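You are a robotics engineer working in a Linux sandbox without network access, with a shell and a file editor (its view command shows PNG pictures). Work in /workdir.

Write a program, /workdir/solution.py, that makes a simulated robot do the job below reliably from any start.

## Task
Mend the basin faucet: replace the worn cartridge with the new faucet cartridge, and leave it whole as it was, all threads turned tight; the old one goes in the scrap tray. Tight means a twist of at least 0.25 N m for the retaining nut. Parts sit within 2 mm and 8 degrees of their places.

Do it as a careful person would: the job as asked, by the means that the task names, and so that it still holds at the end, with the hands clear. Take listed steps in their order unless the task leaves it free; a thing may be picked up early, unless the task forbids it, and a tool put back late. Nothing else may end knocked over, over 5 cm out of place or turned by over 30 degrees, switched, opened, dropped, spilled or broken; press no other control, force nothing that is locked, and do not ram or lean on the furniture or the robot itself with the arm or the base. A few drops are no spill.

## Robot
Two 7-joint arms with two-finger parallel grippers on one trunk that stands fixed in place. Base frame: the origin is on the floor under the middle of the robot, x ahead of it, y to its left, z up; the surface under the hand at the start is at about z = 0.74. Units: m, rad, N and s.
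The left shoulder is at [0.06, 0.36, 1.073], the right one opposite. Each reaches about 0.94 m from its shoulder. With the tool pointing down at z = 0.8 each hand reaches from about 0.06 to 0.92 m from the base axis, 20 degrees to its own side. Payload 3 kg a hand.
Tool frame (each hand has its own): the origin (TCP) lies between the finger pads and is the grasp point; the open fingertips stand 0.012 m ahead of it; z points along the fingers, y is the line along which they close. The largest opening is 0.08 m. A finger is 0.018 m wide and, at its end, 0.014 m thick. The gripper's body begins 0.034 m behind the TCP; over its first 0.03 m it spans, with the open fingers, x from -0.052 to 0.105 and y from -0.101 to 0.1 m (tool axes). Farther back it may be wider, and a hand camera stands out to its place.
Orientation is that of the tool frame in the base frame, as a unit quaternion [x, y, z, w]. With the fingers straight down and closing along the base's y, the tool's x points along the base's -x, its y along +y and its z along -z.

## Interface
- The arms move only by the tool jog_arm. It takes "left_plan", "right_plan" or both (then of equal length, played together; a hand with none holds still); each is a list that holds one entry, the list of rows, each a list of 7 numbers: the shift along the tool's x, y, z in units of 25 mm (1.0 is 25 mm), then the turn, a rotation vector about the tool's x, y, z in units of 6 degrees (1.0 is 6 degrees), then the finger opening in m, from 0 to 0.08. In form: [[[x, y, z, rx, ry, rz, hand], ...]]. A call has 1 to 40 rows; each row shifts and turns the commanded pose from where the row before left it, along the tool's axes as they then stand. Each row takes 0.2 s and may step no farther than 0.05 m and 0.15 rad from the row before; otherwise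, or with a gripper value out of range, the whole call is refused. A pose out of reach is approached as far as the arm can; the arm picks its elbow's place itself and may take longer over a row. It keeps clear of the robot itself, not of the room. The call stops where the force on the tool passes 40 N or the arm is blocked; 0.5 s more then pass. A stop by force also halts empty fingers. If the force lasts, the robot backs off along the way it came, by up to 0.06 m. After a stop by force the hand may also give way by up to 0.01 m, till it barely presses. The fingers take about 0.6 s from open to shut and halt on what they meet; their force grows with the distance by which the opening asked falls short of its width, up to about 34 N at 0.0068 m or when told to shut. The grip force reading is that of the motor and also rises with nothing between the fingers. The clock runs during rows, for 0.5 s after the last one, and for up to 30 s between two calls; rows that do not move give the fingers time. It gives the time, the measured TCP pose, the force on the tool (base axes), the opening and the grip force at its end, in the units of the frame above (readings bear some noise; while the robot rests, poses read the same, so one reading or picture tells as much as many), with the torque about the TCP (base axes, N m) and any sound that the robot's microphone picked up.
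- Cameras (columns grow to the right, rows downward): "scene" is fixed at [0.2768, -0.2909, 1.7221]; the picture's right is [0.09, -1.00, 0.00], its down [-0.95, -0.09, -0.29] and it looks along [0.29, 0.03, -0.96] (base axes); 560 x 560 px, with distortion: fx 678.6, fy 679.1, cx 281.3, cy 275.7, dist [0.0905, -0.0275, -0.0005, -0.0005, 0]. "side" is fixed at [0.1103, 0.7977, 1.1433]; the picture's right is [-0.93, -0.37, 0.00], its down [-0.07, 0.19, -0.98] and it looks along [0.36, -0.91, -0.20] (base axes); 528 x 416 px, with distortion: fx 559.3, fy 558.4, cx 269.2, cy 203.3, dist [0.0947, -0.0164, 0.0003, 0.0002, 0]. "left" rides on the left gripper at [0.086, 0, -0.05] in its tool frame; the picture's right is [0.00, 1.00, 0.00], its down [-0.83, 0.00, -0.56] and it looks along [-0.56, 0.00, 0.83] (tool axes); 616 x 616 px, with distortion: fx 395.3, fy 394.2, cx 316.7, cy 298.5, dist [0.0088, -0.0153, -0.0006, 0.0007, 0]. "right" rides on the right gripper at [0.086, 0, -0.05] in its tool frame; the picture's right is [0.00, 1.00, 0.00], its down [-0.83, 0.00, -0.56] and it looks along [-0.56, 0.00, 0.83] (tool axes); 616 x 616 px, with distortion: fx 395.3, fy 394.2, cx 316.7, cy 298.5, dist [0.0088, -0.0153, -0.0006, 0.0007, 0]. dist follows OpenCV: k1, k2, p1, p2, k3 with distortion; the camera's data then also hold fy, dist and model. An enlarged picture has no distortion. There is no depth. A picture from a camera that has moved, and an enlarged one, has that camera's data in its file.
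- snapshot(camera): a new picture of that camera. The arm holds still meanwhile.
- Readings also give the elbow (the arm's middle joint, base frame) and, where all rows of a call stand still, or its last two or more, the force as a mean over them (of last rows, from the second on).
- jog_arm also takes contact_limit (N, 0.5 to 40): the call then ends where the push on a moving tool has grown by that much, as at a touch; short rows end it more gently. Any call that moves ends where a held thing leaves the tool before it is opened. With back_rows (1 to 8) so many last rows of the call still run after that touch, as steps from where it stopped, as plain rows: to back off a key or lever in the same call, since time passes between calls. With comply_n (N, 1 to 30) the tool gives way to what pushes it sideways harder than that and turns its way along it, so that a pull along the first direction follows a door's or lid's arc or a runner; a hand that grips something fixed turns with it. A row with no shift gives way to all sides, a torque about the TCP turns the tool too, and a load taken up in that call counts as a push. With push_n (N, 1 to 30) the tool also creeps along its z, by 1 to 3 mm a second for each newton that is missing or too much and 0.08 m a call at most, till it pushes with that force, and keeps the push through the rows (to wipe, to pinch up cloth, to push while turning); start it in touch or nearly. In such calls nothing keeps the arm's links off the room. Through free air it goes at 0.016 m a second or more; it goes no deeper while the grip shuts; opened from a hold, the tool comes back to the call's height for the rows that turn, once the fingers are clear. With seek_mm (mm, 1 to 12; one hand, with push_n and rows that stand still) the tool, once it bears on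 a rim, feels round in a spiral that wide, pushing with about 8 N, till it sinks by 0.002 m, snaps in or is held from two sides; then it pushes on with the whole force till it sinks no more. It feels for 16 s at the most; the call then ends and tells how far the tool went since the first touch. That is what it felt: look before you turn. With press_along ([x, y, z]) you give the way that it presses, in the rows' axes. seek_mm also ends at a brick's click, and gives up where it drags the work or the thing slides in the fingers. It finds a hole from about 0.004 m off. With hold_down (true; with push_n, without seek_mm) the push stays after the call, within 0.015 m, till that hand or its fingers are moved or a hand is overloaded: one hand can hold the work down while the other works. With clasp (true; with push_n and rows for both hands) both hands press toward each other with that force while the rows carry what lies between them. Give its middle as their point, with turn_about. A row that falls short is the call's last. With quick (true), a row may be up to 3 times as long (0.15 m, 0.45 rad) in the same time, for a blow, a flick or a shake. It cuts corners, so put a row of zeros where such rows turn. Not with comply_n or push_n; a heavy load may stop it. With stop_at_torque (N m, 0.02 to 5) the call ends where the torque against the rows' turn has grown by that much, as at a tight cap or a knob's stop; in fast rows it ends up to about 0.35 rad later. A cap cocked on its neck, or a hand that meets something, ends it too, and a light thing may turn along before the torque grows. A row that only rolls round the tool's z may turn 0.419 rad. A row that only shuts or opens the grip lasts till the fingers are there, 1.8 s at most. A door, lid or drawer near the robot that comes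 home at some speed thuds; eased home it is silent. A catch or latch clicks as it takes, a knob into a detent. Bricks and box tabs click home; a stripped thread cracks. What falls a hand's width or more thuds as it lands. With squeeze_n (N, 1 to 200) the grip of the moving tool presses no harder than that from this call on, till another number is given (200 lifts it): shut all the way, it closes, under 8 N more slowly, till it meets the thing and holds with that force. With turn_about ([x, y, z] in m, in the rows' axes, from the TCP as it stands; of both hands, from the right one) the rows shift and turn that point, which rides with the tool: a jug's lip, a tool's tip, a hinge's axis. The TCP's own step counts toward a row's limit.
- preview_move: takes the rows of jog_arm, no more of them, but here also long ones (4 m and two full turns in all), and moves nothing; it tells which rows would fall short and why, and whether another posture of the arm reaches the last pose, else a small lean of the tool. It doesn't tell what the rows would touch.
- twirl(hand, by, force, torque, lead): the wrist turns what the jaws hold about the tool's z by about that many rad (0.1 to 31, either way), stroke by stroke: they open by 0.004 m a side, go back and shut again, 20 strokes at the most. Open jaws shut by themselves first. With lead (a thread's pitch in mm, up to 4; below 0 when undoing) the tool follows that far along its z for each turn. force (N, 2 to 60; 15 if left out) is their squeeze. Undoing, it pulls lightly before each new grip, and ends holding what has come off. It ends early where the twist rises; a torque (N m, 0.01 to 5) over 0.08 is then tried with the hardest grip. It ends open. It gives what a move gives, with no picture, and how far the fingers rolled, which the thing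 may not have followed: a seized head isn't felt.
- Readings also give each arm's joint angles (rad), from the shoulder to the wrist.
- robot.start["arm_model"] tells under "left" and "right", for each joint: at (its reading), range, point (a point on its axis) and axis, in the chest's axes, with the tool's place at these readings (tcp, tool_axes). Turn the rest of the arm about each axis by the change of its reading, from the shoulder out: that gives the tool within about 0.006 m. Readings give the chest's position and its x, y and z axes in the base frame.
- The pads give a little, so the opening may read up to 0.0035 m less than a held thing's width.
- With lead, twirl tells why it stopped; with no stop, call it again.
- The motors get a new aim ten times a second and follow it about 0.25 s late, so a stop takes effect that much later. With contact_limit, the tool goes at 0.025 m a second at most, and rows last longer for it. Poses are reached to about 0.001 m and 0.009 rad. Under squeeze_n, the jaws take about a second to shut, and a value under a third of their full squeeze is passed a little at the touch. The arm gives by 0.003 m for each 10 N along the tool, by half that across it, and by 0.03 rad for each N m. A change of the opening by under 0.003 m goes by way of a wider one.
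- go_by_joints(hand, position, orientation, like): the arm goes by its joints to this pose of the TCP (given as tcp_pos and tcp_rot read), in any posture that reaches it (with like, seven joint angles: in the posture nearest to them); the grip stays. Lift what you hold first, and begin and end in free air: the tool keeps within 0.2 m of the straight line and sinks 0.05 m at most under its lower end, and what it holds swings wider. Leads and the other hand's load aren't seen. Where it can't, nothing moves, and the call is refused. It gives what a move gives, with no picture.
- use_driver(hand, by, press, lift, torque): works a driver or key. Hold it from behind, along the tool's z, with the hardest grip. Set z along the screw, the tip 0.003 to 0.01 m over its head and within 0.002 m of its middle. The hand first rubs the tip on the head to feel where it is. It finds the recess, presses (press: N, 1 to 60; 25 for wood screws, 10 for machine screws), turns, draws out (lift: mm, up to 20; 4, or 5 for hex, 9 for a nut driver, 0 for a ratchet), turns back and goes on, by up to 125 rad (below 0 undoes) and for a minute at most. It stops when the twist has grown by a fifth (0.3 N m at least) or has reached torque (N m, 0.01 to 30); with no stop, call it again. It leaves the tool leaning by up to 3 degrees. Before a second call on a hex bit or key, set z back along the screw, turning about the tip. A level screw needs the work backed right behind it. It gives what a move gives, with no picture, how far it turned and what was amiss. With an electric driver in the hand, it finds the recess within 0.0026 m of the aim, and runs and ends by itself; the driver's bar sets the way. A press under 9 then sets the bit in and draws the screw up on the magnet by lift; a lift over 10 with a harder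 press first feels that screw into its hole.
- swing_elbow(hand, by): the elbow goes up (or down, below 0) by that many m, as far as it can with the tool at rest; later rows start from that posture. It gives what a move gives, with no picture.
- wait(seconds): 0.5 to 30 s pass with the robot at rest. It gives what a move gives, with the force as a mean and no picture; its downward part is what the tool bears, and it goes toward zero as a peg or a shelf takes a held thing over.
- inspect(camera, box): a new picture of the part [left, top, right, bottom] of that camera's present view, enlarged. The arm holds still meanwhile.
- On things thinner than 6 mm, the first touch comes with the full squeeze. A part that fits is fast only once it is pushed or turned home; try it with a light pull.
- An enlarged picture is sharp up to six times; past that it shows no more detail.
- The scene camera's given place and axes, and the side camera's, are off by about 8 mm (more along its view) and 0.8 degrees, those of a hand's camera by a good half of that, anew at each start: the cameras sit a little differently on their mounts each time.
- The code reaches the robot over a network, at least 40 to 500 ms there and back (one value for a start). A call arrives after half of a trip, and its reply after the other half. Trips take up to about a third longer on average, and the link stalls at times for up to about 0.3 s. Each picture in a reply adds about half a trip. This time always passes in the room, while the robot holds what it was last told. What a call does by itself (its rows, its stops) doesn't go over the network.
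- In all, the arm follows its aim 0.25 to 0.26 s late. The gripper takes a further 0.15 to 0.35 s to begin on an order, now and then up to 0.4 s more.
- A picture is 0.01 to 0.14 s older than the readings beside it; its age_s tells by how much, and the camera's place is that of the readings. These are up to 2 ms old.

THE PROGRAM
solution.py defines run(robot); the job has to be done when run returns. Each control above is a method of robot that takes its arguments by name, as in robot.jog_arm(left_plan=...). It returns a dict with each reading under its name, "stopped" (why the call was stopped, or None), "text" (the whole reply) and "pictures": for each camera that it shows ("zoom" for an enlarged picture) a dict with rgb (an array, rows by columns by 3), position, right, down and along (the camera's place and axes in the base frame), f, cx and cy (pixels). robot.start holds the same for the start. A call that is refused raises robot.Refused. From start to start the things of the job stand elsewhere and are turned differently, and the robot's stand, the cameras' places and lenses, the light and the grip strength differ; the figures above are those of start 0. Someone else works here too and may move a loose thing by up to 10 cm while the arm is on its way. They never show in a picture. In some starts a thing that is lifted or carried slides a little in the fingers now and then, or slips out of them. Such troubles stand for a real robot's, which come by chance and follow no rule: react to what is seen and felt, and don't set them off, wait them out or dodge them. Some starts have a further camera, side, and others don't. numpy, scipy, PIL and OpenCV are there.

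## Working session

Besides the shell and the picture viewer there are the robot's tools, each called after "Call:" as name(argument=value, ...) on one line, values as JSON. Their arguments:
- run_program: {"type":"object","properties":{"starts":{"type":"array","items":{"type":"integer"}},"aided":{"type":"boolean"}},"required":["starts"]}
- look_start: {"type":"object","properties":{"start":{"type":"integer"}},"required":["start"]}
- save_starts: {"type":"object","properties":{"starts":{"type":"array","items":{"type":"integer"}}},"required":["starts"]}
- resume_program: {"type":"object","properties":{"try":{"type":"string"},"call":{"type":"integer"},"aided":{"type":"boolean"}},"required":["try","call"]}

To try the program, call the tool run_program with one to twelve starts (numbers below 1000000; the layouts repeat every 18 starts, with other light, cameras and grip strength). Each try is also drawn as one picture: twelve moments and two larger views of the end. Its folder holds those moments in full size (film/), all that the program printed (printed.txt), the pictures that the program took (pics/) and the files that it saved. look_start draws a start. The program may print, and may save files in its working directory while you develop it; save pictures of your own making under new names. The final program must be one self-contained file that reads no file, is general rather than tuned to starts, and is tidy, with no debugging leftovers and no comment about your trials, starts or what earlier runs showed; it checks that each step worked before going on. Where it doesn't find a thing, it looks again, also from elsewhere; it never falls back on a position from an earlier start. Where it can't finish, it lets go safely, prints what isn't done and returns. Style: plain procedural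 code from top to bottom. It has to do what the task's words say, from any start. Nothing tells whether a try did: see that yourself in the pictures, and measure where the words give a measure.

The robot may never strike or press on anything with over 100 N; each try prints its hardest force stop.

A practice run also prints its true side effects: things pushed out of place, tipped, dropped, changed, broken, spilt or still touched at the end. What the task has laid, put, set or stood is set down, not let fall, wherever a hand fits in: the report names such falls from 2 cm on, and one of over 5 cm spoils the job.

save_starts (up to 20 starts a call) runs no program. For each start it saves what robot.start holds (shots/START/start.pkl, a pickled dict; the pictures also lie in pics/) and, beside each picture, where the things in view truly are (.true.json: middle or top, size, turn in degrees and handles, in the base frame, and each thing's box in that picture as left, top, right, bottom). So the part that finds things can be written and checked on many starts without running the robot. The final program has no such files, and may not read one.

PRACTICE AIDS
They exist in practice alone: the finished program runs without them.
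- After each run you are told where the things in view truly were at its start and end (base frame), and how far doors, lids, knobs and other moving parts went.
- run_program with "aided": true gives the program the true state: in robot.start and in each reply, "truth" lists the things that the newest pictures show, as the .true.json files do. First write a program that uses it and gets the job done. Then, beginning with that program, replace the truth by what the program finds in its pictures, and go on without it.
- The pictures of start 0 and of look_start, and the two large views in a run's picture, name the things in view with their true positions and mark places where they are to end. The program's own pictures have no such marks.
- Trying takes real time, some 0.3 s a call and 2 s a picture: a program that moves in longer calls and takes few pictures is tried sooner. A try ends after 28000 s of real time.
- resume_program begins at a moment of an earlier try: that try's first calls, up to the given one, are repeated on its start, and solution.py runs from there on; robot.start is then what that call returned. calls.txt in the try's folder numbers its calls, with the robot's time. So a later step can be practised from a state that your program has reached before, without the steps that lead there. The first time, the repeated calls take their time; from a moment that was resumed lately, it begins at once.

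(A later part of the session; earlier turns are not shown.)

```bash
cd /workdir && cat dev/p/f_find.py
```

```text
# ---------------------------------------------------------------- fitting a shape to a picture

def depth_inside(view, solids, pixels):
    """By how many pixels each pixel lies inside the outline of the solids."""
    depth = np.full(len(pixels), -1e4)
    for solid in solids:
        corners = project(view, solid)
        corners = corners[cv2.convexHull(np.float32(corners), returnPoints=False)[:, 0]]
        normals = (np.roll(corners, -1, axis=0) - corners)[:, ::-1] * [-1, 1]
        normals /= np.linalg.norm(normals, axis=1, keepdims=True) + 1e-9
        depth = np.maximum(depth, (pixels @ normals.T - (corners * normals).sum(1)).min(1))
    return depth


def outline_depth(view, item, pose, pixels):
    return np.minimum(depth_inside(view, placed(item.coloured, *pose), pixels),
                      -depth_inside(view, placed(item.pale, *pose), pixels))


def pixels_round(view, item, pose, margin, stride):
    corners = project(view, np.vstack(placed(item.solids, *pose)))
    low, high = np.clip([corners.min(0) - margin, corners.max(0) + margin], -300, 900)
    return lattice(np.arange(low[0], high[0] + 1, stride), np.arange(low[1], high[1] + 1, stride), [0])[:, :2]


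def visible(view, pixels):
    columns, rows = np.clip(pixels, 0, np.array(view.hidden.shape[::-1]) - 1).astype(int).T
    return in_picture(view, pixels) & (view.hidden[rows, columns] == 0)


def edge_points(view, image, item, pose, reach):
    """The sharpest edges of the image within reach of the thing's outline. A mask counts where it falls outward."""
    stride = max(1.0, item.radius * scale_at(view, pose[0]) / 30)
    pixels = pixels_round(view, item, pose, stride, stride)
    depth = outline_depth(view, item, pose, pixels)
    pixels, depth = pixels[np.abs(depth) < stride / 2], depth[np.abs(depth) < stride / 2]
    if len(pixels) == 0:
        return pixels
    inward = np.stack([outline_depth(view, item, pose, pixels + nudge) - depth for nudge in 0.1 * np.eye(2)], 1) / 0.1
    steps = np.linspace(-1, 1, 49) * max(reach * scale_at(view, pose[0]), 2.5)
    lines = pixels[:, None] + (steps - depth[:, None])[..., None] * inward[:, None]
    values = sample(image, lines)
    rise = values[:, 6:] - values[:, :-6]
    rise = np.linalg.norm(rise, axis=2) if image.ndim == 3 else cv2.blur(rise, (5, 1))
    best = rise.argmax(1)
    points = lines[np.arange(len(lines)), best + 3]
    sharp = rise.max(1) > 0.2 * np.percentile(rise.max(1), 80)
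    return points[(best > 0) & (best < rise.shape[1] - 1) & sharp & visible(view, points)]


def moved(item, pose, frame, doubt, x):
    """The pose shifted along the frame's axes and turned about them, by x times each doubt that is not zero."""
    change = np.array(doubt, float)
    change[change > 0] *= x
    pivot, turn = pose[0] + pose[1][:, 2] * max(item.hold, item.middle), turned(frame @ change[3:])
    return pivot + frame @ change[:3] + turn @ (pose[0] - pivot), turn @ pose[1]


def fit_pose(view, mask, item, pose, frame, doubt, reach):
    """Moves the pose till the thing's outline lies on the edges of the mask, then on those of the picture."""
    def misfit(x, points, allowance):
        errors = outline_depth(view, item, moved(item, pose, frame, doubt, x), points) / scale_at(view, pose[0])
        return np.r_[errors / (1 + (errors / allowance) ** 2) ** 0.25 / 0.0002 * np.sqrt(30 / len(points)), x]

    x = np.zeros(np.count_nonzero(doubt))
    picture = cv2.GaussianBlur(np.float32(view.rgb), (0, 0), 0.7)
    for image, span in ((mask, reach), (mask, reach / 2), (mask, 0.003), (picture, 0.001), (picture, 0.0007)):
        points = edge_points(view, image, item, moved(item, pose, frame, doubt, x), span)
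        if len(points) > 20:
            x = least_squares(misfit, x, args=(points, span / 4), method="lm", max_nfev=60, xtol=1e-3, ftol=1e-3).x
    return moved(item, pose, frame, doubt, x)


def fit_lever(lever, sights, pose, frame, doubt):
    """The lever's pose that gives its dots the marks seen in these views."""
    def misfit(x):
        dots, errors = placed(lever.dots, *moved(lever, pose, frame, doubt, x)), [x]
        for view, marks in sights:
            rims = [project(view, dot) for dot in dots]
            expected = dot_marks(*[(rim.mean(0), np.cov(rim.T, bias=True) / 2) for rim in rims])
            errors.append((expected - marks) / scale_at(view, pose[0]) / DOT_NOISE)
        return np.concatenate(errors)

    fits = [least_squares(misfit, [0, 0, 0, 0, pitch, 0], method="lm") for pitch in (-2, -1, 0, 1, 2)]
    return moved(lever, pose, frame, doubt, min(fits, key=lambda fit: fit.cost).x)


def agreement(view, mask, item, pose, fineness=20):
    """How well the thing in this pose explains the mask, from 0 to 1. It is low too if little of it is in sight."""
    scale = scale_at(view, pose[0])
    pixels = pixels_round(view, item, pose, 0.008 * scale, max(1, item.radius * scale / fineness))
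    depth, shown = outline_depth(view, item, pose, pixels), visible(view, pixels)
    inside, seen = (depth > 0) & shown, (sample(mask, pixels) > 0.5) & shown & (depth > -0.008 * scale)
    return (inside & seen).sum() / max((inside | seen).sum(), item.least_shown * (depth > 0).sum(), 1)


def best_pose(view, mask, item, poses, fineness=20):
    return max(poses, key=lambda pose: agreement(view, mask, item, pose, fineness))


# ---------------------------------------------------------------- finding things

def screened(job, view, item):
    """The view, knowing what else may hide a thing on the table or, for the colourless lever, be taken for it."""
    others = [other for other in (job.faucet, job.tray, *job.parts) if other is not item and other.position is not None]
    result = SimpleNamespace(**vars(view))
    result.hidden = view.hidden | shadow(view, [
        solid for other in others
        for solid in placed(other.solids, *(held_pose(job) if other is job.held else (other.position, other.axes)))
        if solid[:, 2].max() > job.table + 0.033 or item is job.lever and other is not job.tray])
    if item is job.lever:
        ground = at_height(view, np.dstack(np.indices(view.hidden.shape)[::-1]), job.table)
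        result.hidden |= map_value(job, (job.heights > 0) | (job.edge_distance < 0.008), ground)
    return result


def held_pose(job):
    position, axes = tool_pose(job)
    return position + axes @ job.in_hand[0], axes @ job.in_hand[1]


def in_work_area(job, point):
    offset = (point - job.faucet.position) @ job.faucet.axes
    return offset[0] > -0.09 and np.linalg.norm(offset) < 0.45


def in_tray(job, point):
    return job.tray.position is not None and \
        (np.abs((point - job.tray.position) @ job.tray.axes)[:2] < [0.068, 0.053]).all()


def resting_poses(job, item, centre, stance, count):
    """The thing resting in that stance with its middle over that point, turned to so many yaws."""
    on_plate = (np.abs((centre - job.faucet.position) @ job.faucet.axes)[:2] < PLATE[:2]).all()
    level = job.table + (0 if item is job.tray else PLATE[2] if on_plate else TRAY_FLOOR * in_tray(job, centre))
    centre = np.r_[centre[:2], level + item.middle * stance[2, 2] - (item.points @ stance[2]).min()]
    all_axes = [turned(UP * yaw) @ stance for yaw in np.arange(count) * 2 * np.pi / count]
    return [(centre - item.middle * axes[:, 2], axes) for axes in all_axes]


def middle_of(item, pose=None):
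    position, axes = pose or (item.position, item.axes)
    return position + item.middle * axes[:, 2]


def other_end_up(item, pose):
    axes = pose[1] * [1, -1, -1]
    return middle_of(item, pose) - item.middle * axes[:, 2], axes


def bore_edge(view, nut):
    """How strongly an edge runs round in the nut's nearer face, or None if too little of that face shows."""
    sight = view.position - middle_of(nut)
    facing = sight @ nut.axes[:, 2] / np.linalg.norm(sight)
    rings = np.array([turned_solid((radius, nut.middle * (1 + np.sign(facing)))) for radius in np.linspace(0.017, 0.0245, 16)])
    pixels = project(view, nut.position + rings @ nut.axes.T)
    shown = visible(view, pixels[0]) & visible(view, pixels[-1])
    if abs(facing) < 0.35 or shown.mean() < 0.4:
        return None
    values = np.log(sample(cv2.GaussianBlur(np.float32(view.rgb[..., 0]), (0, 0), 1), pixels[:, shown]) + 10)
    return np.median(np.abs(values[3:] - values[:-3]).max(0))


def note_pose(job, view, item, pose):
    """Notes where a thing is. The nut is taken to have the same end up as before, unless the view shows the other."""
    reverse = item is job.nut and pose[1][:, 2] @ item.axes[:, 2] < 0
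    item.position, item.axes = other_end_up(item, pose) if reverse else pose
    edge = bore_edge(view, item) if item is job.nut else None
    if edge is not None and (edge > BORE_EDGE) == ((view.position - middle_of(item)) @ item.axes[:, 2] > 0):
        item.position, item.axes = other_end_up(item, (item.position, item.axes))


def candidates(job, view, mask, item):
    """The thickest place of each patch of the mask that is near the faucet and of about the thing's size."""
    blobs = cv2.morphologyEx(np.uint8((mask > 0.5) & (view.hidden == 0)), cv2.MORPH_OPEN, np.ones((3, 3)))
    _, labels, stats, middles = cv2.connectedComponentsWithStats(blobs)
    depth = cv2.distanceTransform(blobs, cv2.DIST_L2, 5) if item is job.lever else blobs
    for label in range(1, len(stats)):
        scale = scale_at(view, at_height(view, middles[label], job.table + item.middle))
        if 0.25 < stats[label, cv2.CC_STAT_AREA] / np.pi / (item.radius * scale) ** 2 < 4:
            rows, columns = np.nonzero(labels == label)
            pixel = np.average(np.c_[columns, rows], axis=0, weights=depth[rows, columns] ** 6)
            centre = at_height(view, pixel, job.table + item.middle)
            if in_work_area(job, centre):
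                yield centre


def spot(job, item, view):
    """Notes where the view shows the thing on the table; tells whether it does."""
    if item is job.lever and spot_dots(job, view):
        return True
    view, mask = screened(job, view, item), shade(job, view, item.colour)
    best = LIKENESS, None
    for centre in candidates(job, view, mask, item):
        for stance in item.stances:
            guess = centre
            for count, fineness, reach in ((24, 12, 0.6 * item.radius), (36, 40, 0.25 * item.radius)):
                poses = resting_poses(job, item, guess, stance, count)
                pose = fit_pose(view, mask, item, best_pose(view, mask, item, poses, fineness), np.eye(3),
                                [0.03, 0.03, 0, 0, 0, 0.3], reach)
                guess = middle_of(item, pose)
            score = agreement(view, mask, item, pose) - 0.05 * (stance is not item.stances[0])
            if score > best[0] and stands_free(job, view, item, pose):
                best = score, pose
            if score > 0.88:
                break
    if best[1]:
        note_pose(job, view, item, best[1])
    return bool(best[1])


def stands_free(job, view, item, pose):
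    """Whether the thing is clear of the faucet's body and the ground shows round it, unlike round a printed picture."""
    if np.linalg.norm((part_points(item, *pose) - job.faucet.position)[:, :2], axis=1).min() < 0.024:
        return False
    scale = scale_at(view, pose[0])
    pixels = pixels_round(view, item, pose, 0.025 * scale, 4)
    depth = depth_inside(view, placed(item.solids, *pose), pixels) / scale
    pixels = pixels[(depth < -0.003) & (depth > -0.025) & visible(view, pixels)]
    return len(pixels) > 0 and sample(shade(job, view, "other"), pixels).mean() < 0.85


def sight_dots(job, near, within):
    """An enlarged view of the lever's dots with their marks, in a list; it is empty if none show near that point."""
    view = look(job)
    scale = scale_at(view, near)
    for marks in dot_pairs(view, scale)[:4]:
        offset = (marks[:2] - project(view, near)) / scale
        if np.linalg.norm(offset) < within:
            point = near + offset @ view.axes[:2]
            close = corrected(enlarge(job, job.hand, view, point, 0.02), job.mount)
            for close_marks in dot_pairs(close, scale_at(close, point))[:1]:
                return [(close, close_marks)]
    return []


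def lever_from_dots(view, marks, level):
    """The pose of an upright lever whose dots show so at that level."""
    red, blue = at_height(view, dot_pixels(marks), level)
    return (red + blue) / 2 - HUB_HEIGHT * UP, turned(UP * (yaw_of(red - blue) + np.pi / 2))


def shows_dots(lever):
    return tilt_of(lever.axes) < 1.2


def top_of(pose):
    return pose[0] + HUB_HEIGHT * pose[1][:, 2]


def measure_lever(job):
    """Looks at the lever from above and at a slant, and notes how it stands or leans; tells whether it is there."""
    lever, sights = job.lever, []
    top = top_of((lever.position, lever.axes))
    overlook(job, top, top[2] - job.table + 0.15)
    sights += sight_dots(job, top, 0.045)
    if not sights:
        return False
    pose = lever_from_dots(*sights[0], top[2])
    yaw = job.neutral + np.clip(wrap(back_yaw(pose[1]) - job.neutral), -WRIST_RANGE, WRIST_RANGE)
    travel(job, top_of(pose) + 0.04 * UP, downward(yaw))
    sights += sight_dots(job, top_of(pose), 0.04)
    lever.position, lever.axes = fit_lever(lever, sights, pose, pose[1], [0.03, 0.03, 0.03, 0.2, 0.5, 0.5])
    if tilt_of(lever.axes) < 0.07:
        lever.position, lever.axes = lever_from_dots(*sights[-1], top_of((lever.position, lever.axes))[2])
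    return True


def spot_dots(job, view):
    """Notes an upright lever where its dots show in the view and again in an enlarged one; tells whether they do."""
    level = job.table + HUB_HEIGHT
    for marks in dot_pairs(view, scale_at(view, at_height(view, view.centre, level)))[:6]:
        pose = lever_from_dots(view, marks, level)
        if in_work_area(job, pose[0]) and sight_dots(job, top_of(pose), 0.005):
            job.lever.position, job.lever.axes = pose
            return True
    return False


def overlook(job, point, height):
    """Brings the camera straight over the point."""
    heights, points = height_map(job, 0.012), hand_points(0.08)
    now = yaw_of(-job.aim_axes[:, 0])
    options = []
    for yaw in wrist_yaws(job, np.radians(20)):
        axes = downward(yaw, -0.35)
        position = np.r_[point[:2], job.table + height] - axes @ CAMERA_PLACE
        cost = 0.01 * abs(wrap(yaw - now)) + 0.015 * (yaw - job.neutral) ** 2
        options.append((cost - min(clearance(job, heights, points, position, axes), 0.06), position, axes))
    job.opening = 0.08
    travel(job, *min(options, key=lambda option: option[0])[1:])


def find(job, item):
    """Looks for a thing on the table, first where it was and then from other places, and measures it from above."""
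    front = job.faucet.position - 0.12 * heading(job.yaw)
    points = [front + offset for offset in (0, -0.2 * job.outward, 0.1 * job.outward,
                                            0.13 * heading(job.yaw) - 0.2 * job.outward, 0.15 * heading(job.yaw))]
    if item.position is not None:
        points.insert(0, middle_of(item))
    for index, point in enumerate(points):
        overlook(job, point, 0.33 if index else 0.26)
        for _ in range(3):
            if not spot(job, item, look(job)):
                break
            if np.linalg.norm((middle_of(item) - point)[:2]) < 0.012:
                if item is job.lever and shows_dots(item) and measure_lever(job):
                    return
                close = look(job, middle_of(item), 0.11 if item is job.lever else 2.5 * item.radius)
                if spot(job, item, close):
                    return
                break
            point = middle_of(item)
            overlook(job, point, 0.26)
    raise GiveUp("the " + item.name + " was not found")


def check_place(job, item):
    """Measures a thing again from near by, if enough of it is in sight; tells whether it may still be there."""
    pose = item.position, item.axes
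    if item is job.lever:
        view = screened(job, look(job), item)
        if not shows_dots(item) or not visible(view, project(view, [top_of(pose)])).all():
            return True
        sights = sight_dots(job, top_of(pose), 0.01)
        if sights:
            item.position, item.axes = fit_lever(item, sights, pose, np.eye(3), [0.005, 0.005, 1e-4, 1e-3, 1e-3, 0.1])
        return bool(sights)
    view = look(job) if over_faucet(job, item) else screened(job, look(job), item)
    pixels = pixels_round(view, item, pose, 0, 3)
    if visible(view, pixels[outline_depth(view, item, pose, pixels) > 0]).mean() < 0.45:
        return True
    mask = shade(job, view, item.colour)
    pose = fit_pose(view, mask, item, pose, np.eye(3), [0.005, 0.005, 0, 0, 0, 0], 0.005)
    there = agreement(view, mask, item, pose) > LIKENESS
    if there:
        note_pose(job, view, item, pose)
    return there


def over_faucet(job, part):
    return np.linalg.norm((part.position - job.faucet.position)[:2]) < 0.06 and part.position[2] > job.table + 0.05


def on_axis(job, part):
    return over_faucet(job, part) and np.linalg.norm((part.position - job.faucet.position)[:2]) < 0.008 \
        and tilt_of(part.axes) < 0.12


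def find_on_faucet(job, part):
    """Looks whether the part is on the faucet, and notes how it sits."""
    seat(job, part)
    if part is job.lever:
        return measure_lever(job) and over_faucet(job, part)
    job.opening = 0.08
    travel(job, part.position + UP * (part.hold + 0.06), downward(job.yaw))
    view = look(job, middle_of(part), 0.055)
    mask = shade(job, view, part.colour)
    poses = [(part.position + UP * rise, part.axes) for rise in np.arange(0, 0.031, 0.003)]
    pose = fit_pose(view, mask, part, best_pose(view, mask, part, poses), np.eye(3), [0.0005, 0.0005, 0.01, 0, 0, 0], 0.004)
    part.position, part.axes = pose
    return agreement(view, mask, part, pose) > LIKENESS


def measure_held(job):
    """Measures how the part sits in the fingers now; tells whether it could."""
    part, (position, axes), pose = job.held, tool_pose(job), held_pose(job)
    if part is job.lever:
        sights = shows_dots(part) and sight_dots(job, top_of(pose), 0.04)
        if not sights:
            return False
        pose = fit_lever(part, sights, pose, axes, [0.001, 0.001, 0.008, 0.01, 0.5, 0.05])
    else:
        view = look(job)
        mask = shade(job, view, part.colour)
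        poses = [(pose[0] - UP * slide, pose[1]) for slide in np.arange(-0.012, 0.018, 0.002)]
        pose = fit_pose(view, mask, part, best_pose(view, mask, part, poses), axes,
                        [0.0005, 0.001, 0.01, 0, 0.02, 0], 0.004)
        if agreement(view, mask, part, pose) < 0.75:
            return False
    job.in_hand = axes.T @ (pose[0] - position), axes.T @ pose[1]
    return True
```

```bash
cd /workdir && cat dev/p/g_handle.py
```

```text
# ---------------------------------------------------------------- taking a part

def wrist_yaws(job, step=np.radians(10)):
    return job.neutral + np.arange(-WRIST_RANGE, WRIST_RANGE + 1e-6, step)


def wrist_turn(job, yaw):
    return abs(wrap(yaw - job.neutral))


def tilt_of(axes):
    return np.arccos(np.clip(axes[2, 2], -1, 1))


def back_yaw(axes):
    """The way that a hand's camera looks, or the way from a part's front to its back."""
    return yaw_of(np.cross(UP, axes[:, 1] * np.sign(axes[2, 2] + 1e-9)))


def stroke_start(job, sense):
    """The hand's yaw at the start of a stroke on the nut; sense is 1 to do it up and -1 to undo it."""
    room = WRIST_RANGE - STROKE / 2
    return job.neutral + np.clip(wrap(job.yaw - job.neutral), -room, room) + sense * STROKE / 2


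def fitting_axes(job, part, axes_in_hand):
    """How the hand must be turned to put the part on the faucet, or None if it can't be."""
    axes = job.faucet.axes @ axes_in_hand.T
    if part is job.nut:
        axes = turned(UP * (stroke_start(job, 1) - back_yaw(axes))) @ axes
    upright = tilt_of(-axes) < (0.06 if part is job.nut else 0.15)
    return axes if upright and wrist_turn(job, back_yaw(axes)) < WRIST_RANGE + 0.01 else None


def unrest(job, part, axes):
    """How badly a part comes to rest if let go so: below 1 it will stand, at 1 it lies flat, above 2 it will not."""
    tilt = tilt_of(axes)
    if tilt < 0.7 * np.arctan2(part.radius, part.middle):
        return tilt
    height = part.middle * axes[2, 2] - (part.points @ axes[2]).min()
    return 1 + min(8 * abs(tilt - np.pi / 2), 1.2) + 0.5 * abs(np.sin(2 * tilt)) + 30 * max(height - part.radius, 0) \
        + 2 * abs(axes[2, 0]) * (part is job.lever)


def grip_places(job, part):
    """Where the fingers can go on a part as it stands or lies: a point, how much higher, the width, the hand's yaws."""
    axis, both_ways = part.axes[:, 2], np.array([0, np.pi])
    point, length = part.position + part.hold * axis, part.points[:, 2].max()
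    spare = part.spare if axis[2] > 0.6 else 0.004
    if np.hypot(*axis[:2]) < (0.6 if part.sides == 4 else 0.17):
        if part is job.nut:
            point = middle_of(part) + UP * (part.hold - part.middle)
        places = [(point, spare, part.width, back_yaw(part.axes) + np.arange(part.sides) * 2 * np.pi / part.sides)]
    else:
        places = [(point if part is job.lever else middle_of(part), spare, 2 * part.radius, yaw_of(axis) + both_ways)]
    if abs(axis[2]) < 0.17:
        places += [(part.position + axis * length / 2, 0.002, length, yaw_of(axis) + np.pi / 2 + both_ways)] \
            * (part is not job.lever)
    elif part is job.lever:
        places += [(part.position + part.axes @ on_handle, 0.002 if axis[2] > 0 else 0.01, HANDLE_WIDTH,
                    yaw_of(part.axes[:, 0]) + both_ways) for on_handle in ((0.04, 0, 0.023), (0.068, 0, 0.027))]
    return places


def grip_cost(job, part, width, yaw, pitch):
    """Low for a hand that is at ease and can put the part on the faucet, or at least stand it up."""
    axes = downward(yaw, pitch)
    cost = 0.2 * abs(pitch) + 0.01 * wrist_turn(job, yaw) + max(wrist_turn(job, yaw) - WRIST_RANGE, 0)
    cost += 0.4 * sum(np.linalg.norm(turn_between(axes, other)) < 0.35 for other in job.failed_grips)
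    if part is job.old:
        return cost + 0.5 * (width > 2 * part.radius)
    fitting = fitting_axes(job, part, axes.T @ part.axes) if width == part.width else None
    cost += 1 if fitting is None else 0.05 * abs(wrap(back_yaw(fitting) - job.yaw)) + tilt_of(-fitting)
    return cost + min(unrest(job, part, downward(yaw, later) @ axes.T @ part.axes) for later in PITCHES)


def grip_options(job, part, point, spare, width, yaws):
    """Ways to grip a part at one place. A leaning hand may come in sideways and grip short of the middle."""
    level, hand = part_points(part, part.position, part.axes)[:, 2].min(), hand_points(width)
    off_middle = np.linalg.norm((point - middle_of(part))[:2])
    for yaw, pitch in product(yaws, PITCHES):
        axes, back = downward(yaw, pitch), -np.sign(pitch) * heading(yaw)
        least_rise = max(level + 0.0015 - point[2] - (hand @ axes[2]).min(), 0)
        most_rise = spare + 0.007 * abs(pitch)
        if least_rise > most_rise or wrist_turn(job, yaw) > WRIST_LIMIT:
            continue
        cost, approaches = grip_cost(job, part, width, yaw, pitch) + 2 * off_middle, [(0, 0 * UP)]
        if abs(pitch) > 0.25:
            approaches += [(short * width / 2, 0.014 * UP + 0.06 * back) for short in (0, 0.3, 0.55)]
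        for (short, way), rise, room in product(approaches, np.linspace(least_rise, most_rise, 3), (FINGER_ROOM, 0.011)):
            yield SimpleNamespace(cost=cost + 10 * rise + 40 * short + 0.3 * way.any() + 30 * (FINGER_ROOM - room),
                                  point=point + rise * UP + short * back, axes=axes, width=width,
                                  opening=min(width + room, 0.08), way=way)


def grip_room(job, part, option, around):
    """How near the hand comes to something on its way to that grip; none if the part can't come out that way."""
    own = part_points(part, part.position, part.axes)
    if gap(UNDER_SPOUT, (own + option.way - job.faucet.position) @ job.faucet.axes) == 0:
        return 0
    boxes = hand_boxes(option.width + 0.009, option.opening)
    offsets = [share * option.way for share in (0, 0.25, 0.5, 0.75) if option.way.any()] \
        + [option.way + height * UP for height in np.arange(0, 0.1, 0.008)]
    room = 0.004
    for (points, weight), offset in product(((own, 4 if part.sides == 4 else 1.3), (around, 1)), offsets):
        room = room and min(room, weight * gap(boxes, (points - option.point - offset) @ option.axes))
    return room


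def choose_grip(job, part):
    around, best = surroundings(job, part), (np.inf, None)
    options = [option for place in grip_places(job, part) for option in grip_options(job, part, *place)]
    for option in sorted(options, key=lambda option: option.cost):
        if option.cost < best[0]:
            room = grip_room(job, part, option, around)
            cost = option.cost + 400 * (0.004 - room)
            if room > 0.0005 and cost < best[0] and reachable(job, option.point, option.axes):
                best = cost, option
    if not best[1]:
        raise GiveUp("the fingers can't get at the " + part.name)
    return best[1]


def note_held(job, part):
    position, axes = tool_pose(job)
    job.held, job.in_hand = part, (axes.T @ (part.position - position), axes.T @ part.axes)


def grips(job, width):
    return abs(reading(job, "grip_width") - width) < 0.0045


def grip(job, width):
    """Squeezes something that wide with full force, but no farther, so that it can't be shot from the fingers."""
    opening = job.opening
    set_fingers(job, width - SQUEEZE)
    if grips(job, width):
        return True
    set_fingers(job, opening)
    return False


def come_down(job, point, axes):
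    """Lowers the open fingers round a part; tells whether they got there."""
    settle(job, np.r_[point[:2], job.aim[2]], axes)
    if lower_to(job, point[2], force=5, step=0.004):
        there = job.aim[2] < point[2] + 0.002
        shift(job, UP * (0.001 if there else 0.02))
        return there
    return True


def take_loose(job, part):
    chosen = choose_grip(job, part)
    job.opening = chosen.opening
    middle, axis = middle_of(part), part.axes[:, 2]
    there = travel(job, chosen.point + chosen.way + 0.035 * UP, chosen.axes) and check_place(job, part)
    if part.axes[:, 2] @ axis < 0:
        return False
    job.failed_grips.append(chosen.axes)
    point = chosen.point + middle_of(part) - middle
    if not (there and come_down(job, point + chosen.way, chosen.axes)):
        return False
    way_out = job.aim, job.aim_axes
    if chosen.way.any():
        shift(job, -chosen.way, step=0.004, contact_limit=5)
    gripped = grip(job, chosen.width)
    if gripped:
        job.failed_grips.clear()
        position, axes = tool_pose(job)
        part.position = part.position - axes[:, 1] * ((point - position) @ axes[:, 1])
        if chosen.width == job.new.width:
            part.axes = turned(UP * wrap(4 * (back_yaw(axes) - back_yaw(part.axes))) / 4) @ part.axes
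        check_place(job, part)
        note_held(job, part)
    if chosen.way.any():
        move(job, way_out, step=0.004, contact_limit=12)
    return gripped


def take_from_faucet(job, part):
    axes = downward(stroke_start(job, -1) if part is job.nut else back_yaw(part.axes))
    point = part.position + part.hold * UP
    job.opening = part.width + FINGER_ROOM
    if not travel(job, point + 0.03 * UP, axes):
        return False
    keep_elbow_in(job, [(point, axes), *[(point, downward(stroke_start(job, 1)))] * (part is job.nut)])
    if not come_down(job, point, axes):
        return False
    if part is job.nut:
        undo_nut(job)
    if not grip(job, part.width):
        return False
    part.position = tool_pose(job)[0] - part.hold * UP
    note_held(job, part)
    return True


def lift(job):
    """Raises the held part straight up till it is clear of what it stood on or in; tells whether it came."""
    room = clearance(job, height_map(job, 0), part_points(job.held, *job.in_hand), job.aim, job.aim_axes)
    return not shift(job, UP * max(0.014 - room, 0.005), step=0.005)


def carry(job, goal, axes):
    """Takes the held part to just above the goal, higher after each bump; tells whether it could be measured there."""
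    for margin in (0.018, 0.035, 0.06, 0.1):
        stopped = glide(job, *route(job, goal, axes, margin))
        if stopped:
            shift(job, 0.01 * UP, step=0.003, contact_limit=12)
        measured = measure_held(job)
        if not stopped:
            return measured
    raise GiveUp("the " + job.held.name + " kept bumping into something")


def release_opening(job):
    return min(float(reading(job, "grip_width")) + FINGER_ROOM, 0.08)


def release(job):
    part, job.held = job.held, None
    part.position, part.axes = held_pose(job)
    set_fingers(job, release_opening(job))
    shift(job, -0.045 * job.aim_axes[:, 2], step=0.01)


# ---------------------------------------------------------------- setting a part down

def parking_places(job, part):
    """Free places for a part and the hand around it, best first, as rows of cost, x, y and the hand's yaw."""
    scrap = footprint(job, placed([drum(0.035, 0, 0.075)], job.tray.position, np.eye(3)))
    heights = np.maximum(height_map(job, 0.012, without=[part]), scrap)
    hold = max(part.hold, FINGERTIP)
    body = part_points(part, -UP * hold, np.eye(3)) * [1, -1, -1]
    points = np.vstack([hand_points(part.width + FINGER_ROOM), body])
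    spots = job.faucet.position + lattice(*[np.arange(-0.32, 0.321, 0.008)] * 2, [0])
    offsets, edge = spots - job.faucet.position, map_value(job, job.edge_distance, spots)
    costs = (np.linalg.norm(offsets, axis=1) + 5 * np.maximum(offsets @ job.outward - 0.1, 0)
             + 2 * np.maximum(0.07 - edge, 0) + 5 * np.maximum(offsets @ heading(job.yaw) + 0.03, 0))
    usable = (map_value(job, heights, spots) == 0) & (edge > 0.038) & (costs < 0.6)
    spots, costs = spots[usable], costs[usable]
    places = []
    for yaw in wrist_yaws(job):
        world = spots[:, None] + UP * hold + points @ downward(yaw).T
        free = (world[..., 2] - job.table - map_value(job, heights, world) > -0.001).all(1)
        free &= (map_value(job, job.edge_distance, world[:, -len(body):]) > 0.005).all(1)
        places += [(cost + 0.015 * (yaw - job.neutral) ** 2, *spot[:2], yaw)
                   for cost, spot in zip(costs[free], spots[free])]
    if not places:
        raise GiveUp("no room was found for the " + part.name)
    return np.array(sorted(places))[:3000]


def leave_room_for_nut(job, places):
    """The lever's parking places, each weighed with the best place that it leaves for the nut."""
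    nuts = parking_places(job, job.nut)
    across = np.c_[-np.sin(nuts[:, 3]), np.cos(nuts[:, 3])]
    nut_and_fingers = nuts[:, None, 1:3] + [[-0.045], [0], [0.045]] * across[:, None]
    for place in places:
        handle = -heading(place[3])[:2]
        offsets = nut_and_fingers - place[1:3]
        gaps = np.linalg.norm(offsets - np.clip(offsets @ handle, 0, 0.08)[..., None] * handle, axis=2)
        place[0] += nuts[(gaps > [0.048, 0.066, 0.048]).all(1), 0].min(initial=1.0)
    return places[np.argsort(places[:, 0])]


def righting_yaw(job, axes):
    """The hand's yaw for the next quarter turn of a part that lies so, or None if it will stand."""
    if axes[2, 2] > 0.6:
        return None
    if axes[2, 2] > -0.7:
        return yaw_of(-axes[:, 2])
    return min(yaw_of(axes[:, 1]) + np.array([0, np.pi]), key=lambda yaw: wrist_turn(job, yaw))


def choose_set_down(job, places, level):
    """The hand's pose that stands the held part at one of the places, or lays it where it can be stood up next."""
    part, options = job.held, []
    hand, body = hand_points(release_opening(job)), part_points(part, *job.in_hand)
    points = np.vstack([hand, body])
    for pitch in PITCHES:
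        lowest = (points @ downward(0, pitch)[2]).min()
        fall = (body @ downward(0, pitch)[2]).min() - lowest
        rest = abs(pitch) if part is job.old else unrest(job, part, downward(0, pitch) @ job.in_hand[1])
        for yaw in wrist_yaws(job) if fall < 0.012 else ():
            axes = downward(yaw, pitch)
            part_axes, middle = axes @ job.in_hand[1], axes @ middle_of(part, job.in_hand)
            next_yaw = None if part is job.old else righting_yaw(job, part_axes)
            turns = np.abs(wrap((yaw if part is job.nut else back_yaw(part_axes)) - places[:, 3]))
            costs = places[:, 0] + rest + 10 * fall + 0.1 * (turns if next_yaw is None else wrist_turn(job, next_yaw))
            options += [(cost, np.r_[place[1:3] - middle[:2], level - lowest], axes, place, next_yaw)
                        for cost, place in zip(costs, places)]
    heights = height_map(job, 0.007)
    for _, position, axes, place, next_yaw in sorted(options, key=lambda option: option[0]):
        if next_yaw is not None:
            next_grip = np.r_[place[1:3], level + 0.025], downward(next_yaw, 0.5)
            if not wrist_has_room(job, *next_grip) or clearance(job, heights, hand, *next_grip) < 0:
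                continue
        if clearance(job, heights, points, position, axes) > -0.001 and reachable(job, position, axes):
            return position, axes
    raise GiveUp("no way was found to set the " + job.held.name + " down")


def set_down(job, level):
    """Lowers the held part till it stands or the hand all but does, and lets go of it; tells whether it got so low."""
    hand_down, part_down = [level - (points @ job.aim_axes[2]).min()
                            for points in (hand_points(release_opening(job)), part_points(job.held, *job.in_hand))]
    touched = lower_to(job, max(hand_down + 0.001, part_down - 0.015), step=0.002)
    if job.aim[2] > part_down + 0.018 or not touched and job.aim[2] > hand_down + 0.003:
        shift(job, 0.02 * UP, step=0.005)
        return False
    if job.held is job.lever and held_pose(job)[1][2, 0] < -0.2:
        lower_to(job, hand_down + 0.001, force=14, step=0.002)
    release(job)
    return True


def park(job):
    places = parking_places(job, job.held)
    if job.held is job.lever and on_axis(job, job.nut):
        places = leave_room_for_nut(job, places)
    places = places[np.unique(np.int32(np.geomspace(1, len(places), 60))) - 1]
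    for _ in range(6):
        before = job.in_hand[1]
        position, axes = choose_set_down(job, places, job.table)
        carry(job, position, axes)
        if np.linalg.norm(turn_between(before, job.in_hand[1])) < 0.1:
            if set_down(job, job.table):
                return
            places = places[np.linalg.norm(places[:, 1:3] - position[:2], axis=1) > 0.05]
    raise GiveUp("the " + job.held.name + " could not be set down")


def put_in_tray(job):
    position, axes = choose_set_down(job, np.array([[0, *job.tray.position[:2], job.yaw]]), job.table + TRAY_FLOOR)
    carry(job, position + 0.045 * UP, axes)
    if not (check_place(job, job.tray) and set_down(job, job.table + TRAY_FLOOR)):
        park(job)
        find(job, job.tray)
```

```bash
cd /workdir && cat dev/p/h_job.py; cat dev/z_dev.py dev/x_drop.py
```

```text
# ---------------------------------------------------------------- the nut's thread

def stroke(job, sense, step, **options):
    """Grips the nut and turns it; gives how far the hand turned and why it stopped."""
    before = tool_pose(job)[1]
    stopped = jog(job, [[0] * 7] * (not job.held) + roll_rows(sense * STROKE, step, 0), **options)
    job.held, job.opening = None, 0
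    return abs(turn_between(before, tool_pose(job)[1])[2]), stopped


def swing_back(job, sense, rise):
    """Opens the fingers and takes them round to the start of the next stroke."""
    job.opening, axes = job.nut.width + 0.012, downward(stroke_start(job, sense))
    jog(job, [[0] * 6 + [job.opening]] + roll_rows(turn_between(job.aim_axes, axes)[2], 0.3, job.opening))
    settle(job, job.faucet.position + UP * (NUT_SEAT + job.nut.hold + rise), axes)


def undo_nut(job):
    """Unscrews the nut till it follows a pull. Near the thread's end, where it may stick, it is turned gently."""
    rise = job.nut.position[2] - job.table - NUT_SEAT
    for _ in range(20):
        angle, _ = stroke(job, -1, 0.135, stop_at_torque=0.3) if rise > THREAD_LENGTH - 0.001 else stroke(job, -1, 0.3)
        rise = min(rise + angle / (2 * np.pi) * THREAD_PITCH, max(rise, THREAD_LENGTH))
        if rise > THREAD_LENGTH - 0.0005 and grips(job, job.nut.width):
            before = tool_pose(job)[0]
            shift(job, 0.009 * UP, step=0.0012, contact_limit=15)
            if tool_pose(job)[0][2] > before[2] + 0.006:
                return
        swing_back(job, -1, rise)
    raise GiveUp("the nut would not come off")


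def do_up_nut(job):
    """Screws the held nut down till a fresh grip can't turn it farther; tells whether it got so tight."""
    rise, resisted = THREAD_LENGTH, False
    for count in range(20):
        angle, stopped = stroke(job, 1, 0.135, stop_at_torque=TIGHT, **({} if count else {"push_n": 5}))
        rise = max(rise - angle / (2 * np.pi) * THREAD_PITCH, 0)
        tight = resisted and "torque" in (stopped or "") and angle < 0.3
        resisted = "torque" in (stopped or "")
        if tight:
            break
        swing_back(job, 1, rise)
    set_fingers(job, job.nut.width + FINGER_ROOM)
    shift(job, 0.03 * UP, step=0.01)
    job.nut.position = job.faucet.position + UP * (NUT_SEAT + rise)
    return tight


# ---------------------------------------------------------------- putting a part on the faucet

def lower_into_place(job, lenient):
    """Lowers the held part onto its seat. Where it catches, it is raised a little and tried beside."""
    part = job.held
    seat_point = job.faucet.position + UP * part.seat
    for count, nudge in enumerate(NUDGES):
        if count % 3 == 0:
            axes = fitting_axes(job, part, job.in_hand[1])
            if axes is None:
                return False
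            if count and not lift(job):
                return False
            sits_well = carry(job, seat_point - axes @ job.in_hand[0], axes) \
                and job.in_hand[0][2] < part.hold + part.spare + 0.005
            if not sits_well and not lenient:
                return False
        axes = fitting_axes(job, part, job.in_hand[1])
        if axes is None:
            return False
        goal = seat_point + axes @ (np.r_[nudge, 0] - job.in_hand[0] * [1, 0, 1])
        settle(job, np.r_[goal[:2], job.aim[2]], axes)
        lower_to(job, goal[2] - 0.003, force=3.5, step=0.0016)
        if tool_pose(job)[0][2] - goal[2] < part.slack:
            return True
        shift(job, 0.004 * UP, step=0.002)
    return False


def press_lever_home(job):
    """Presses the held lever onto the stem; tells whether it then withstands a light pull."""
    shift(job, -0.008 * UP, step=0.001, contact_limit=14)
    fast = bool(shift(job, 0.005 * UP, step=0.0006, contact_limit=2.5))
    shift(job, -0.012 * UP, step=0.001, contact_limit=14)
    return fast


def put_on_faucet(job):
    part = job.held
    job.fast = False
    job.fittings += 1
    if not grips(job, part.width) or not lower_into_place(job, lenient=job.fittings > 2):
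        (park if lift(job) else release)(job)
    elif part is job.nut:
        job.fast = do_up_nut(job)
    else:
        job.fast = part is job.new or press_lever_home(job)
        release(job)


# ---------------------------------------------------------------- the job

def locate(job, part):
    """Finds a part that the hand has just let go of or lost."""
    last_seen = np.r_[part.position[:2], job.table], part.axes
    if not (over_faucet(job, part) and find_on_faucet(job, part)):
        part.position, part.axes = last_seen
        find(job, part)


def bring(job, part, put, arrived):
    """Takes a part and puts it somewhere, then looks where it is; again till it has arrived."""
    job.failed_grips, job.fittings, job.fast = [], 0, False
    for _ in range(14):
        try:
            if (take_from_faucet if on_axis(job, part) else take_loose)(job, part):
                (put if lift(job) else release)(job)
        except Slipped:
            job.held = None
            part.position, part.axes = held_pose(job)
            set_fingers(job, min(job.opening + SQUEEZE + FINGER_ROOM, 0.08))
            shift(job, 0.02 * UP, step=0.01, contact_limit=12)
        locate(job, part)
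        if arrived(job, part):
            return
    raise GiveUp("the " + part.name + " could not be brought to its place")


def is_parked(job, part):
    return part.position[2] < job.table + 0.03 and tilt_of(part.axes) < 0.1 and not in_tray(job, part.position)


def is_scrapped(job, part):
    return part.position[2] < job.table + 0.03 and in_tray(job, middle_of(part))


def is_fitted(job, part):
    fitted = job.fast and on_axis(job, part) and abs(part.position[2] - job.table - part.seat) < 0.0016 \
        and (part is not job.lever or abs(wrap(back_yaw(part.axes) - job.yaw)) < 0.12)
    if fitted:
        seat(job, part)
    return fitted


def look_over_the_work(job):
    find_faucet(job)
    views = measure_faucet(job) + survey(job)
    learn_table_colour(job, views[-2:])
    map_table(job, views)
    for item in (job.tray, job.new):
        for view in views[-2:]:
            spot(job, item, view)
    for item in (job.tray, job.new):
        find(job, item)


def mend_faucet(job):
    look_over_the_work(job)
    for part in (job.lever, job.nut):
        bring(job, part, park, is_parked)
        job.to_do.pop(0)
    find(job, job.tray)
    bring(job, job.old, put_in_tray, is_scrapped)
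    job.to_do.pop(0)
    for part in (job.new, job.nut, job.lever):
        find(job, part)
        bring(job, part, put_on_faucet, is_fitted)
        job.to_do.pop(0)


def stand_clear(job):
    """Sets down what the hand may still hold, opens it and takes it away."""
    troubles = GiveUp, Slipped, job.robot.Refused
    with suppress(*troubles):
        if job.held and lift(job):
            park(job)
    with suppress(*troubles):
        if job.held:
            lower_to(job, job.table, force=5, step=0.004)
    job.held = None
    with suppress(*troubles):
        set_fingers(job, 0.08)
        draw_back(job, job.hand)


def run(robot):
    job = SimpleNamespace(robot=robot, last=robot.start, mount=np.zeros(6), table=0.74, held=None, to_do=[
        "take the lever off", "take the nut off", "put the worn cartridge in the scrap tray",
        "put the new cartridge in", "screw the nut tight", "press the lever on"])
    make_things(job)
    use_hand(job, "right")
    try:
        mend_faucet(job)
    except (GiveUp, robot.Refused) as why:
        print("Stopped:", why)
        print("Not done:", "; ".join(job.to_do))
    stand_clear(job)


import pickle as _pickle, re as _re
JOB, _CALLS, _LINES = [], [], []
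np.set_printoptions(linewidth=200, suppress=True)


def LOG(*a):
    _LINES.append("%6.1f #%d " % (_Proxy.t, len(_CALLS)) + " ".join(str(x) for x in a))


class _Proxy:
    t = 0

    def __init__(self, robot):
        self._r, self.start, self.Refused = robot, robot.start, robot.Refused

    def __getattr__(self, name):
        def call(**kw):
            r = getattr(self._r, name)(**kw)
            rec = dict(r)
            if rec.get("pictures"):
                rec["pictures"] = {c: {**p, "rgb": cv2.imencode(".png", p["rgb"])[1]} for c, p in r["pictures"].items()}
            job = JOB[0] if JOB else None
            state = None
            if job is not None and rec.get("pictures"):
                state = dict(held=job.held and job.held.name, in_hand=getattr(job, "in_hand", None), hand=getattr(job, "hand", None),
                             last={k: v for k, v in job.last.items() if k != "pictures"},
                             things={t.name: (t.position, t.axes) for t in (job.faucet, job.tray, *job.parts)})
            _CALLS.append((name, kw, rec, state))
            _Proxy.t = r.get("time_s", _Proxy.t)
            if "right_elbow" in r and r["right_elbow"][1] < -0.405:
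                LOG("ELBOW", r["right_elbow"])
            if "passed its limit" in (r.get("stopped") or ""):
                LOG("FORCE", r["stopped"][:80])
            odd = [l for l in r["text"].split("\n") if _re.search("heard|sound|click|thud|crack|short", l, _re.I)]
            if odd:
                LOG("TEXT", odd)
            return r
        return call


def _truth(name):
    name = {"lever": "faucet lever", "nut": "retaining nut", "new cartridge": "faucet cartridge"}.get(name, name)
    for n, kw, r, st in _CALLS[::-1][:3]:
        for t in r.get("truth") or []:
            if t["name"] == name and "centre" in t and r.get("pictures"):
                axes = turned(UP * np.radians(t["yaw"] - (0 if name == "scrap tray" else 90)))
                off = {"faucet lever": [0.031, 0, 0.0157], "retaining nut": [0, 0, 0.012], "scrap tray": [0, 0, 0.0175]}.get(name, [0.0015, 0, 0.033])
                return np.array(t["centre"]) - axes @ off, axes, t["tilt"]


def _where(job, it):
    if it.position is None:
        return ""
    p, a = held_pose(job) if it is job.held else (it.position, it.axes)
    s = "%s at %s y%.0f t%.0f" % (it.name, ((p - job.faucet.position) @ job.faucet.axes * 1000).round(1), np.degrees(wrap(back_yaw(a) - job.yaw)), np.degrees(tilt_of(a)))
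    t = _truth(it.name)
    if t:
        s += " ERR %s y%.1f truetilt %s" % (((p - t[0]) * 1000).round(1), np.degrees(wrap(back_yaw(a) - back_yaw(t[1]))), t[2])
    return s


def _trace(name, show):
    f = globals()[name]

    def g(*a, **k):
        if not JOB:
            JOB.append(a[0])
        try:
            r = f(*a, **k)
        except Exception as e:
            LOG("!!", name, repr(e))
            raise
        s = show(r, *a, **k)
        if s is not None:
            LOG(name, s)
        return r
    globals()[name] = g


_trace("make_things", lambda r, j: None)
_trace("measure_faucet", lambda r, j: "%s %.2f" % (j.top.round(4), np.degrees(j.yaw)))
_trace("find", lambda r, j, it: _where(j, it))
_trace("find_on_faucet", lambda r, j, it: "%s %s" % (r, _where(j, it)))
_trace("check_place", lambda r, j, it: "%s %s" % (r, _where(j, it)))
_trace("measure_held", lambda r, j: "%s %s inhand %s" % (r, _where(j, j.held), (j.in_hand[0] * 1000).round(1)))
_pitch = lambda a: np.degrees(np.arcsin(a[:, 2] @ heading(back_yaw(a))))
_trace("choose_grip", lambda r, j, it: "yaw %.0f pitch %.0f way %d cost %.2f" % (np.degrees(back_yaw(r.axes)), _pitch(r.axes), r.way.any(), r.cost))
_trace("choose_set_down", lambda r, j, *a: "%s yaw %.0f pitch %.0f" % (((r[0] - j.faucet.position) @ j.faucet.axes).round(3), np.degrees(back_yaw(r[1])), _pitch(r[1])))
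_trace("take_loose", lambda r, j, it: None if r else "FAILED")
_trace("take_from_faucet", lambda r, j, it: None if r else "FAILED")
_trace("lower_to", lambda r, j, *a, **k: _where(j, j.held) if j.held and k.get("force") == 3.5 else None)
_trace("lower_into_place", lambda r, j, **k: r)
_trace("press_lever_home", lambda r, j: r)
_trace("stroke", lambda r, j, sense, *a, **k: "%.0f %s" % (np.degrees(r[0]), r[1][30:60]) if r[1] else None)
_trace("do_up_nut", lambda r, j: r)
_trace("bring", lambda r, j, it, *a: "DONE " + it.name)
_trace("glide", lambda r, *a: "BUMP " + r[30:110] if r else None)
_trace("set_down", lambda r, *a: None if r else "FAILED")
_trace("measure_lever", lambda r, j: None if r else "FAILED")
_trace("lift", lambda r, *a: None if r else "FAILED")
_run = run


def run(robot):
    try:
        _run(_Proxy(robot))
    except Exception:
        import traceback
        LOG(traceback.format_exc())
        print("CRASH")
    LOG("END")
    open("log.txt", "w").write("\n".join(_LINES) + "\n")
    _pickle.dump((_CALLS, {k: v for k, v in vars(JOB[0]).items() if k not in ("robot", "last")}), open("calls.pkl", "wb"))


# practice only: lets parts go in mid-carry
DROPS = {}
_plain_jog = jog
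_rng = []


def jog(job, rows, **options):
    key = job.held and (job.held.name, len(job.to_do))
    if not _rng:
        _rng.append(np.random.default_rng(int(job.robot.start["pictures"]["scene"]["rgb"].sum())))
        keys = [("lever", 6), ("nut", 5), ("worn cartridge", 4), ("new cartridge", 3), ("nut", 2), ("lever", 1)]
        DROPS.update({keys[i]: 1 for i in _rng[0].permutation(6)[:3]})
    if key and DROPS.get(key) and options.get("contact_limit") == 8 and len(rows) > 12:
        DROPS[key] -= 1
        k = int(_rng[0].uniform(0.1, 0.95) * len(rows))
        _plain_jog(job, rows[:k], **options)
        job.robot.jog_arm(**{job.hand + "_plan": [[[0, 0, 0, 0, 0, 0, min(0.08, job.held.width + 0.03)]] * 3]})
        LOG("DROP", key, "from", ((held_pose(job)[0] - job.faucet.position) @ job.faucet.axes * 1000).round())
        for camera in ("scene", job.hand):
            job.robot.snapshot(camera=camera)
            t = _truth(job.held.name)
            if t:
                LOG("LANDED", ((t[0] - job.faucet.position) @ job.faucet.axes * 1000).round(), "yaw %.0f tilt %s" % (np.degrees(back_yaw(t[1]) - job.yaw), t[2]))
                break
        return _plain_jog(job, [[0, 0, 0, 0, 0, 0, job.opening]])
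    return _plain_jog(job, rows, **options)
```

```bash
cd /workdir && cat dev/ds.py /tmp/v2.py /tmp/raw.py dev/ed.py dev/odd.sh dev/lg.sh; ls runs | tail -30
```

```text
exec(open('/workdir/dev/base.py').read())
NAMES={"lever":"faucet lever","nut":"retaining nut","new cartridge":"faucet cartridge","worn cartridge":"worn cartridge","scrap tray":"scrap tray"}
def truth(r,name):
    for t in r.get('truth',[]):
        if t['name']==NAMES[name] and 'centre' in t:
            axes=turned(UP*np.radians(t['yaw']-(0 if name=='scrap tray' else 90)))
            off={"lever":[0.031,0,0.0157],"nut":[0,0,0.012],"scrap tray":[0,0,0.0175]}.get(name,[0.0015,0,0.033])
            return np.array(t['centre'])-axes@off,axes,t['tilt']
def load_run(run):
    C,J=pickle.load(open(run+'/calls.pkl','rb')); out=[]
    for i,(n,kw,r,st) in enumerate(C):
        for c,p in (r.get('pictures') or {}).items():
            if n in('snapshot','inspect'):
                p=dict(p); p['rgb']=cv2.imdecode(p['rgb'],1); v=as_view(p)
                if kw.get('camera')==J['hand']: v=corrected(v,J['mount'])
                out.append(SimpleNamespace(i=i+1,cam=kw.get('camera'),kind=n,view=v,reply=r,state=st))
    return out,J
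def job_of(J,s):
    job=SimpleNamespace(**J); fa=J['faucet']; make_things(job); job.faucet=fa; job.last=s.state['last']; job.held=None
    job.robot=SimpleNamespace(snapshot=lambda camera:None)
    half = reading(job, "grip_width") / 2
    fingers = [block((-x, x), (side * (half + inner), side * (half + outer)), zs) for side in (-1, 1)
               for x, inner, outer, zs in ((0.0105, 0, 0.017, (-0.034, 0.0135)), (0.016, 0.005, 0.045, (-0.05, -0.008)))]
    s.view.hidden = shadow(s.view,placed(fingers, *tool_pose(job)))
    for it in job.parts+[job.tray]: it.position,it.axes=s.state['things'][it.name]
    job.held=part_of(job,s.state['held']) if s.state['held'] else None; job.in_hand=s.state['in_hand']
    return job
def part_of(job,name): return [p for p in job.parts+[job.tray] if p.name==name][0]
def show(view,mask,solids,screens=(),k=1):
    im=view.rgb[:,:,::-1].copy(); im=np.uint8(255*(im/255.)**0.7)
    if mask is not None:
        cs,_=cv2.findContours(np.uint8(mask>0.5),cv2.RETR_LIST,cv2.CHAIN_APPROX_NONE); cv2.drawContours(im,cs,-1,(255,0,255),1)
    for sol,col in ((solids,(0,255,255)),(screens,(255,255,0))):
        for q in sol: cv2.polylines(im,[cv2.convexHull(np.int32(project(view,q)*16))],True,col,1,cv2.LINE_AA,4)
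    return im
def sheet(ims,cols,path='/tmp/m.png'):
    ims=list(ims)
    while len(ims)%cols: ims.append(ims[0]*0)
    cv2.imwrite(path,np.vstack([np.hstack(ims[i:i+cols]) for i in range(0,len(ims),cols)]))
exec(open('/workdir/dev/ds.py').read())
import sys
ims=[];cache={}
for spec in sys.argv[2:]:
    run,i,name=spec.split(':')
    if run not in cache: cache[run]=load_run('runs/'+run)
    S,J=cache[run]; s=[s for s in S if s.i==int(i)][0]
    job=job_of(J,s); it=part_of(job,name)
    mask=shade(job,s.view,it.colour)
    v=screened(job,s.view,it)
    im=show(s.view,mask,placed(it.solids,it.position,it.axes))
    cs,_=cv2.findContours(v.hidden,cv2.RETR_LIST,cv2.CHAIN_APPROX_NONE); cv2.drawContours(im,cs,-1,(255,255,0),1)
    cv2.putText(im,spec,(5,20),0,0.6,(255,255,255),1)
    ims.append(cv2.resize(im,(520,520)))
sheet(ims,int(sys.argv[1]))
exec(open('/workdir/dev/ds.py').read())
import sys
ims=[]
for spec in sys.argv[2:]:
    run,i=spec.split(':')
    S,J=load_run('runs/'+run); s=[s for s in S if s.i==int(i)][0]
    ims.append(cv2.resize(s.view.rgb[:,:,::-1],(616,616)))
sheet(ims,int(sys.argv[1]))
import re
def sub(path, old, new, count=1):
    path='/workdir/dev/p/'+path
    s=open(path).read()
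    assert old in s, (path, old[:60])
    open(path,'w').write(s.replace(old,new,count))
def cut(path, name, new=""):
    path='/workdir/dev/p/'+path
    s=open(path).read()
    m=re.search(r'^def %s\(.*?(?=^def |^# ------|\Z)'%name, s, re.S|re.M)
    assert m, name
    new=new.strip("\n")+"\n" if new else ""
    tail = "\n\n" if m.end()<len(s) and new else ""
    out=s[:m.start()]+new+tail+s[m.end():]
    open(path,'w').write(out.rstrip("\n")+"\n")
for d in "$@"; do echo "== $d $(tail -1 $d/log.txt)"; grep -E "!!|FAILED|BUMP|FORCE|False|TEXT|Trace|DROP|LANDED|way 1" $d/log.txt | grep -vE "heard: (pop|snap)|out of reach|measure_held False lever|TEXT \['heard: thud" | sed 's/ cartridge//; s/choose_//; s/  */ /g; s/\[ /[/g; s/^ *[0-9.]* //' | cut -c1-120; cat $d/printed.txt; done
# compact logs
for d in "$@"; do echo "== $d"; grep -vE "check_place True|lower_to|heard: (pop|snap)|measure_held True|measure_faucet|scrap tray|out of reach|press_lever_home True|lower_into_place True|do_up_nut True|the torque grew|ELBOW" $d/log.txt | sed 's/ cartridge//; s/choose_//; s/  */ /g; s/\[ /[/g; s/^ *[0-9.]* //' | cut -c1-130; done
028_start1
029_start1
030_start0
031_start0
031_start11
031_start14
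031_start6
032_start6
033_start6
034_start3
035_start0
035_start11
035_start14
036_start200
036_start201
036_start202
036_start203
036_start204
036_start205
036_start206
036_start207
036_start208
039_start209
039_start210
039_start211
039_start212
039_start213
039_start214
039_start215
039_start216
```

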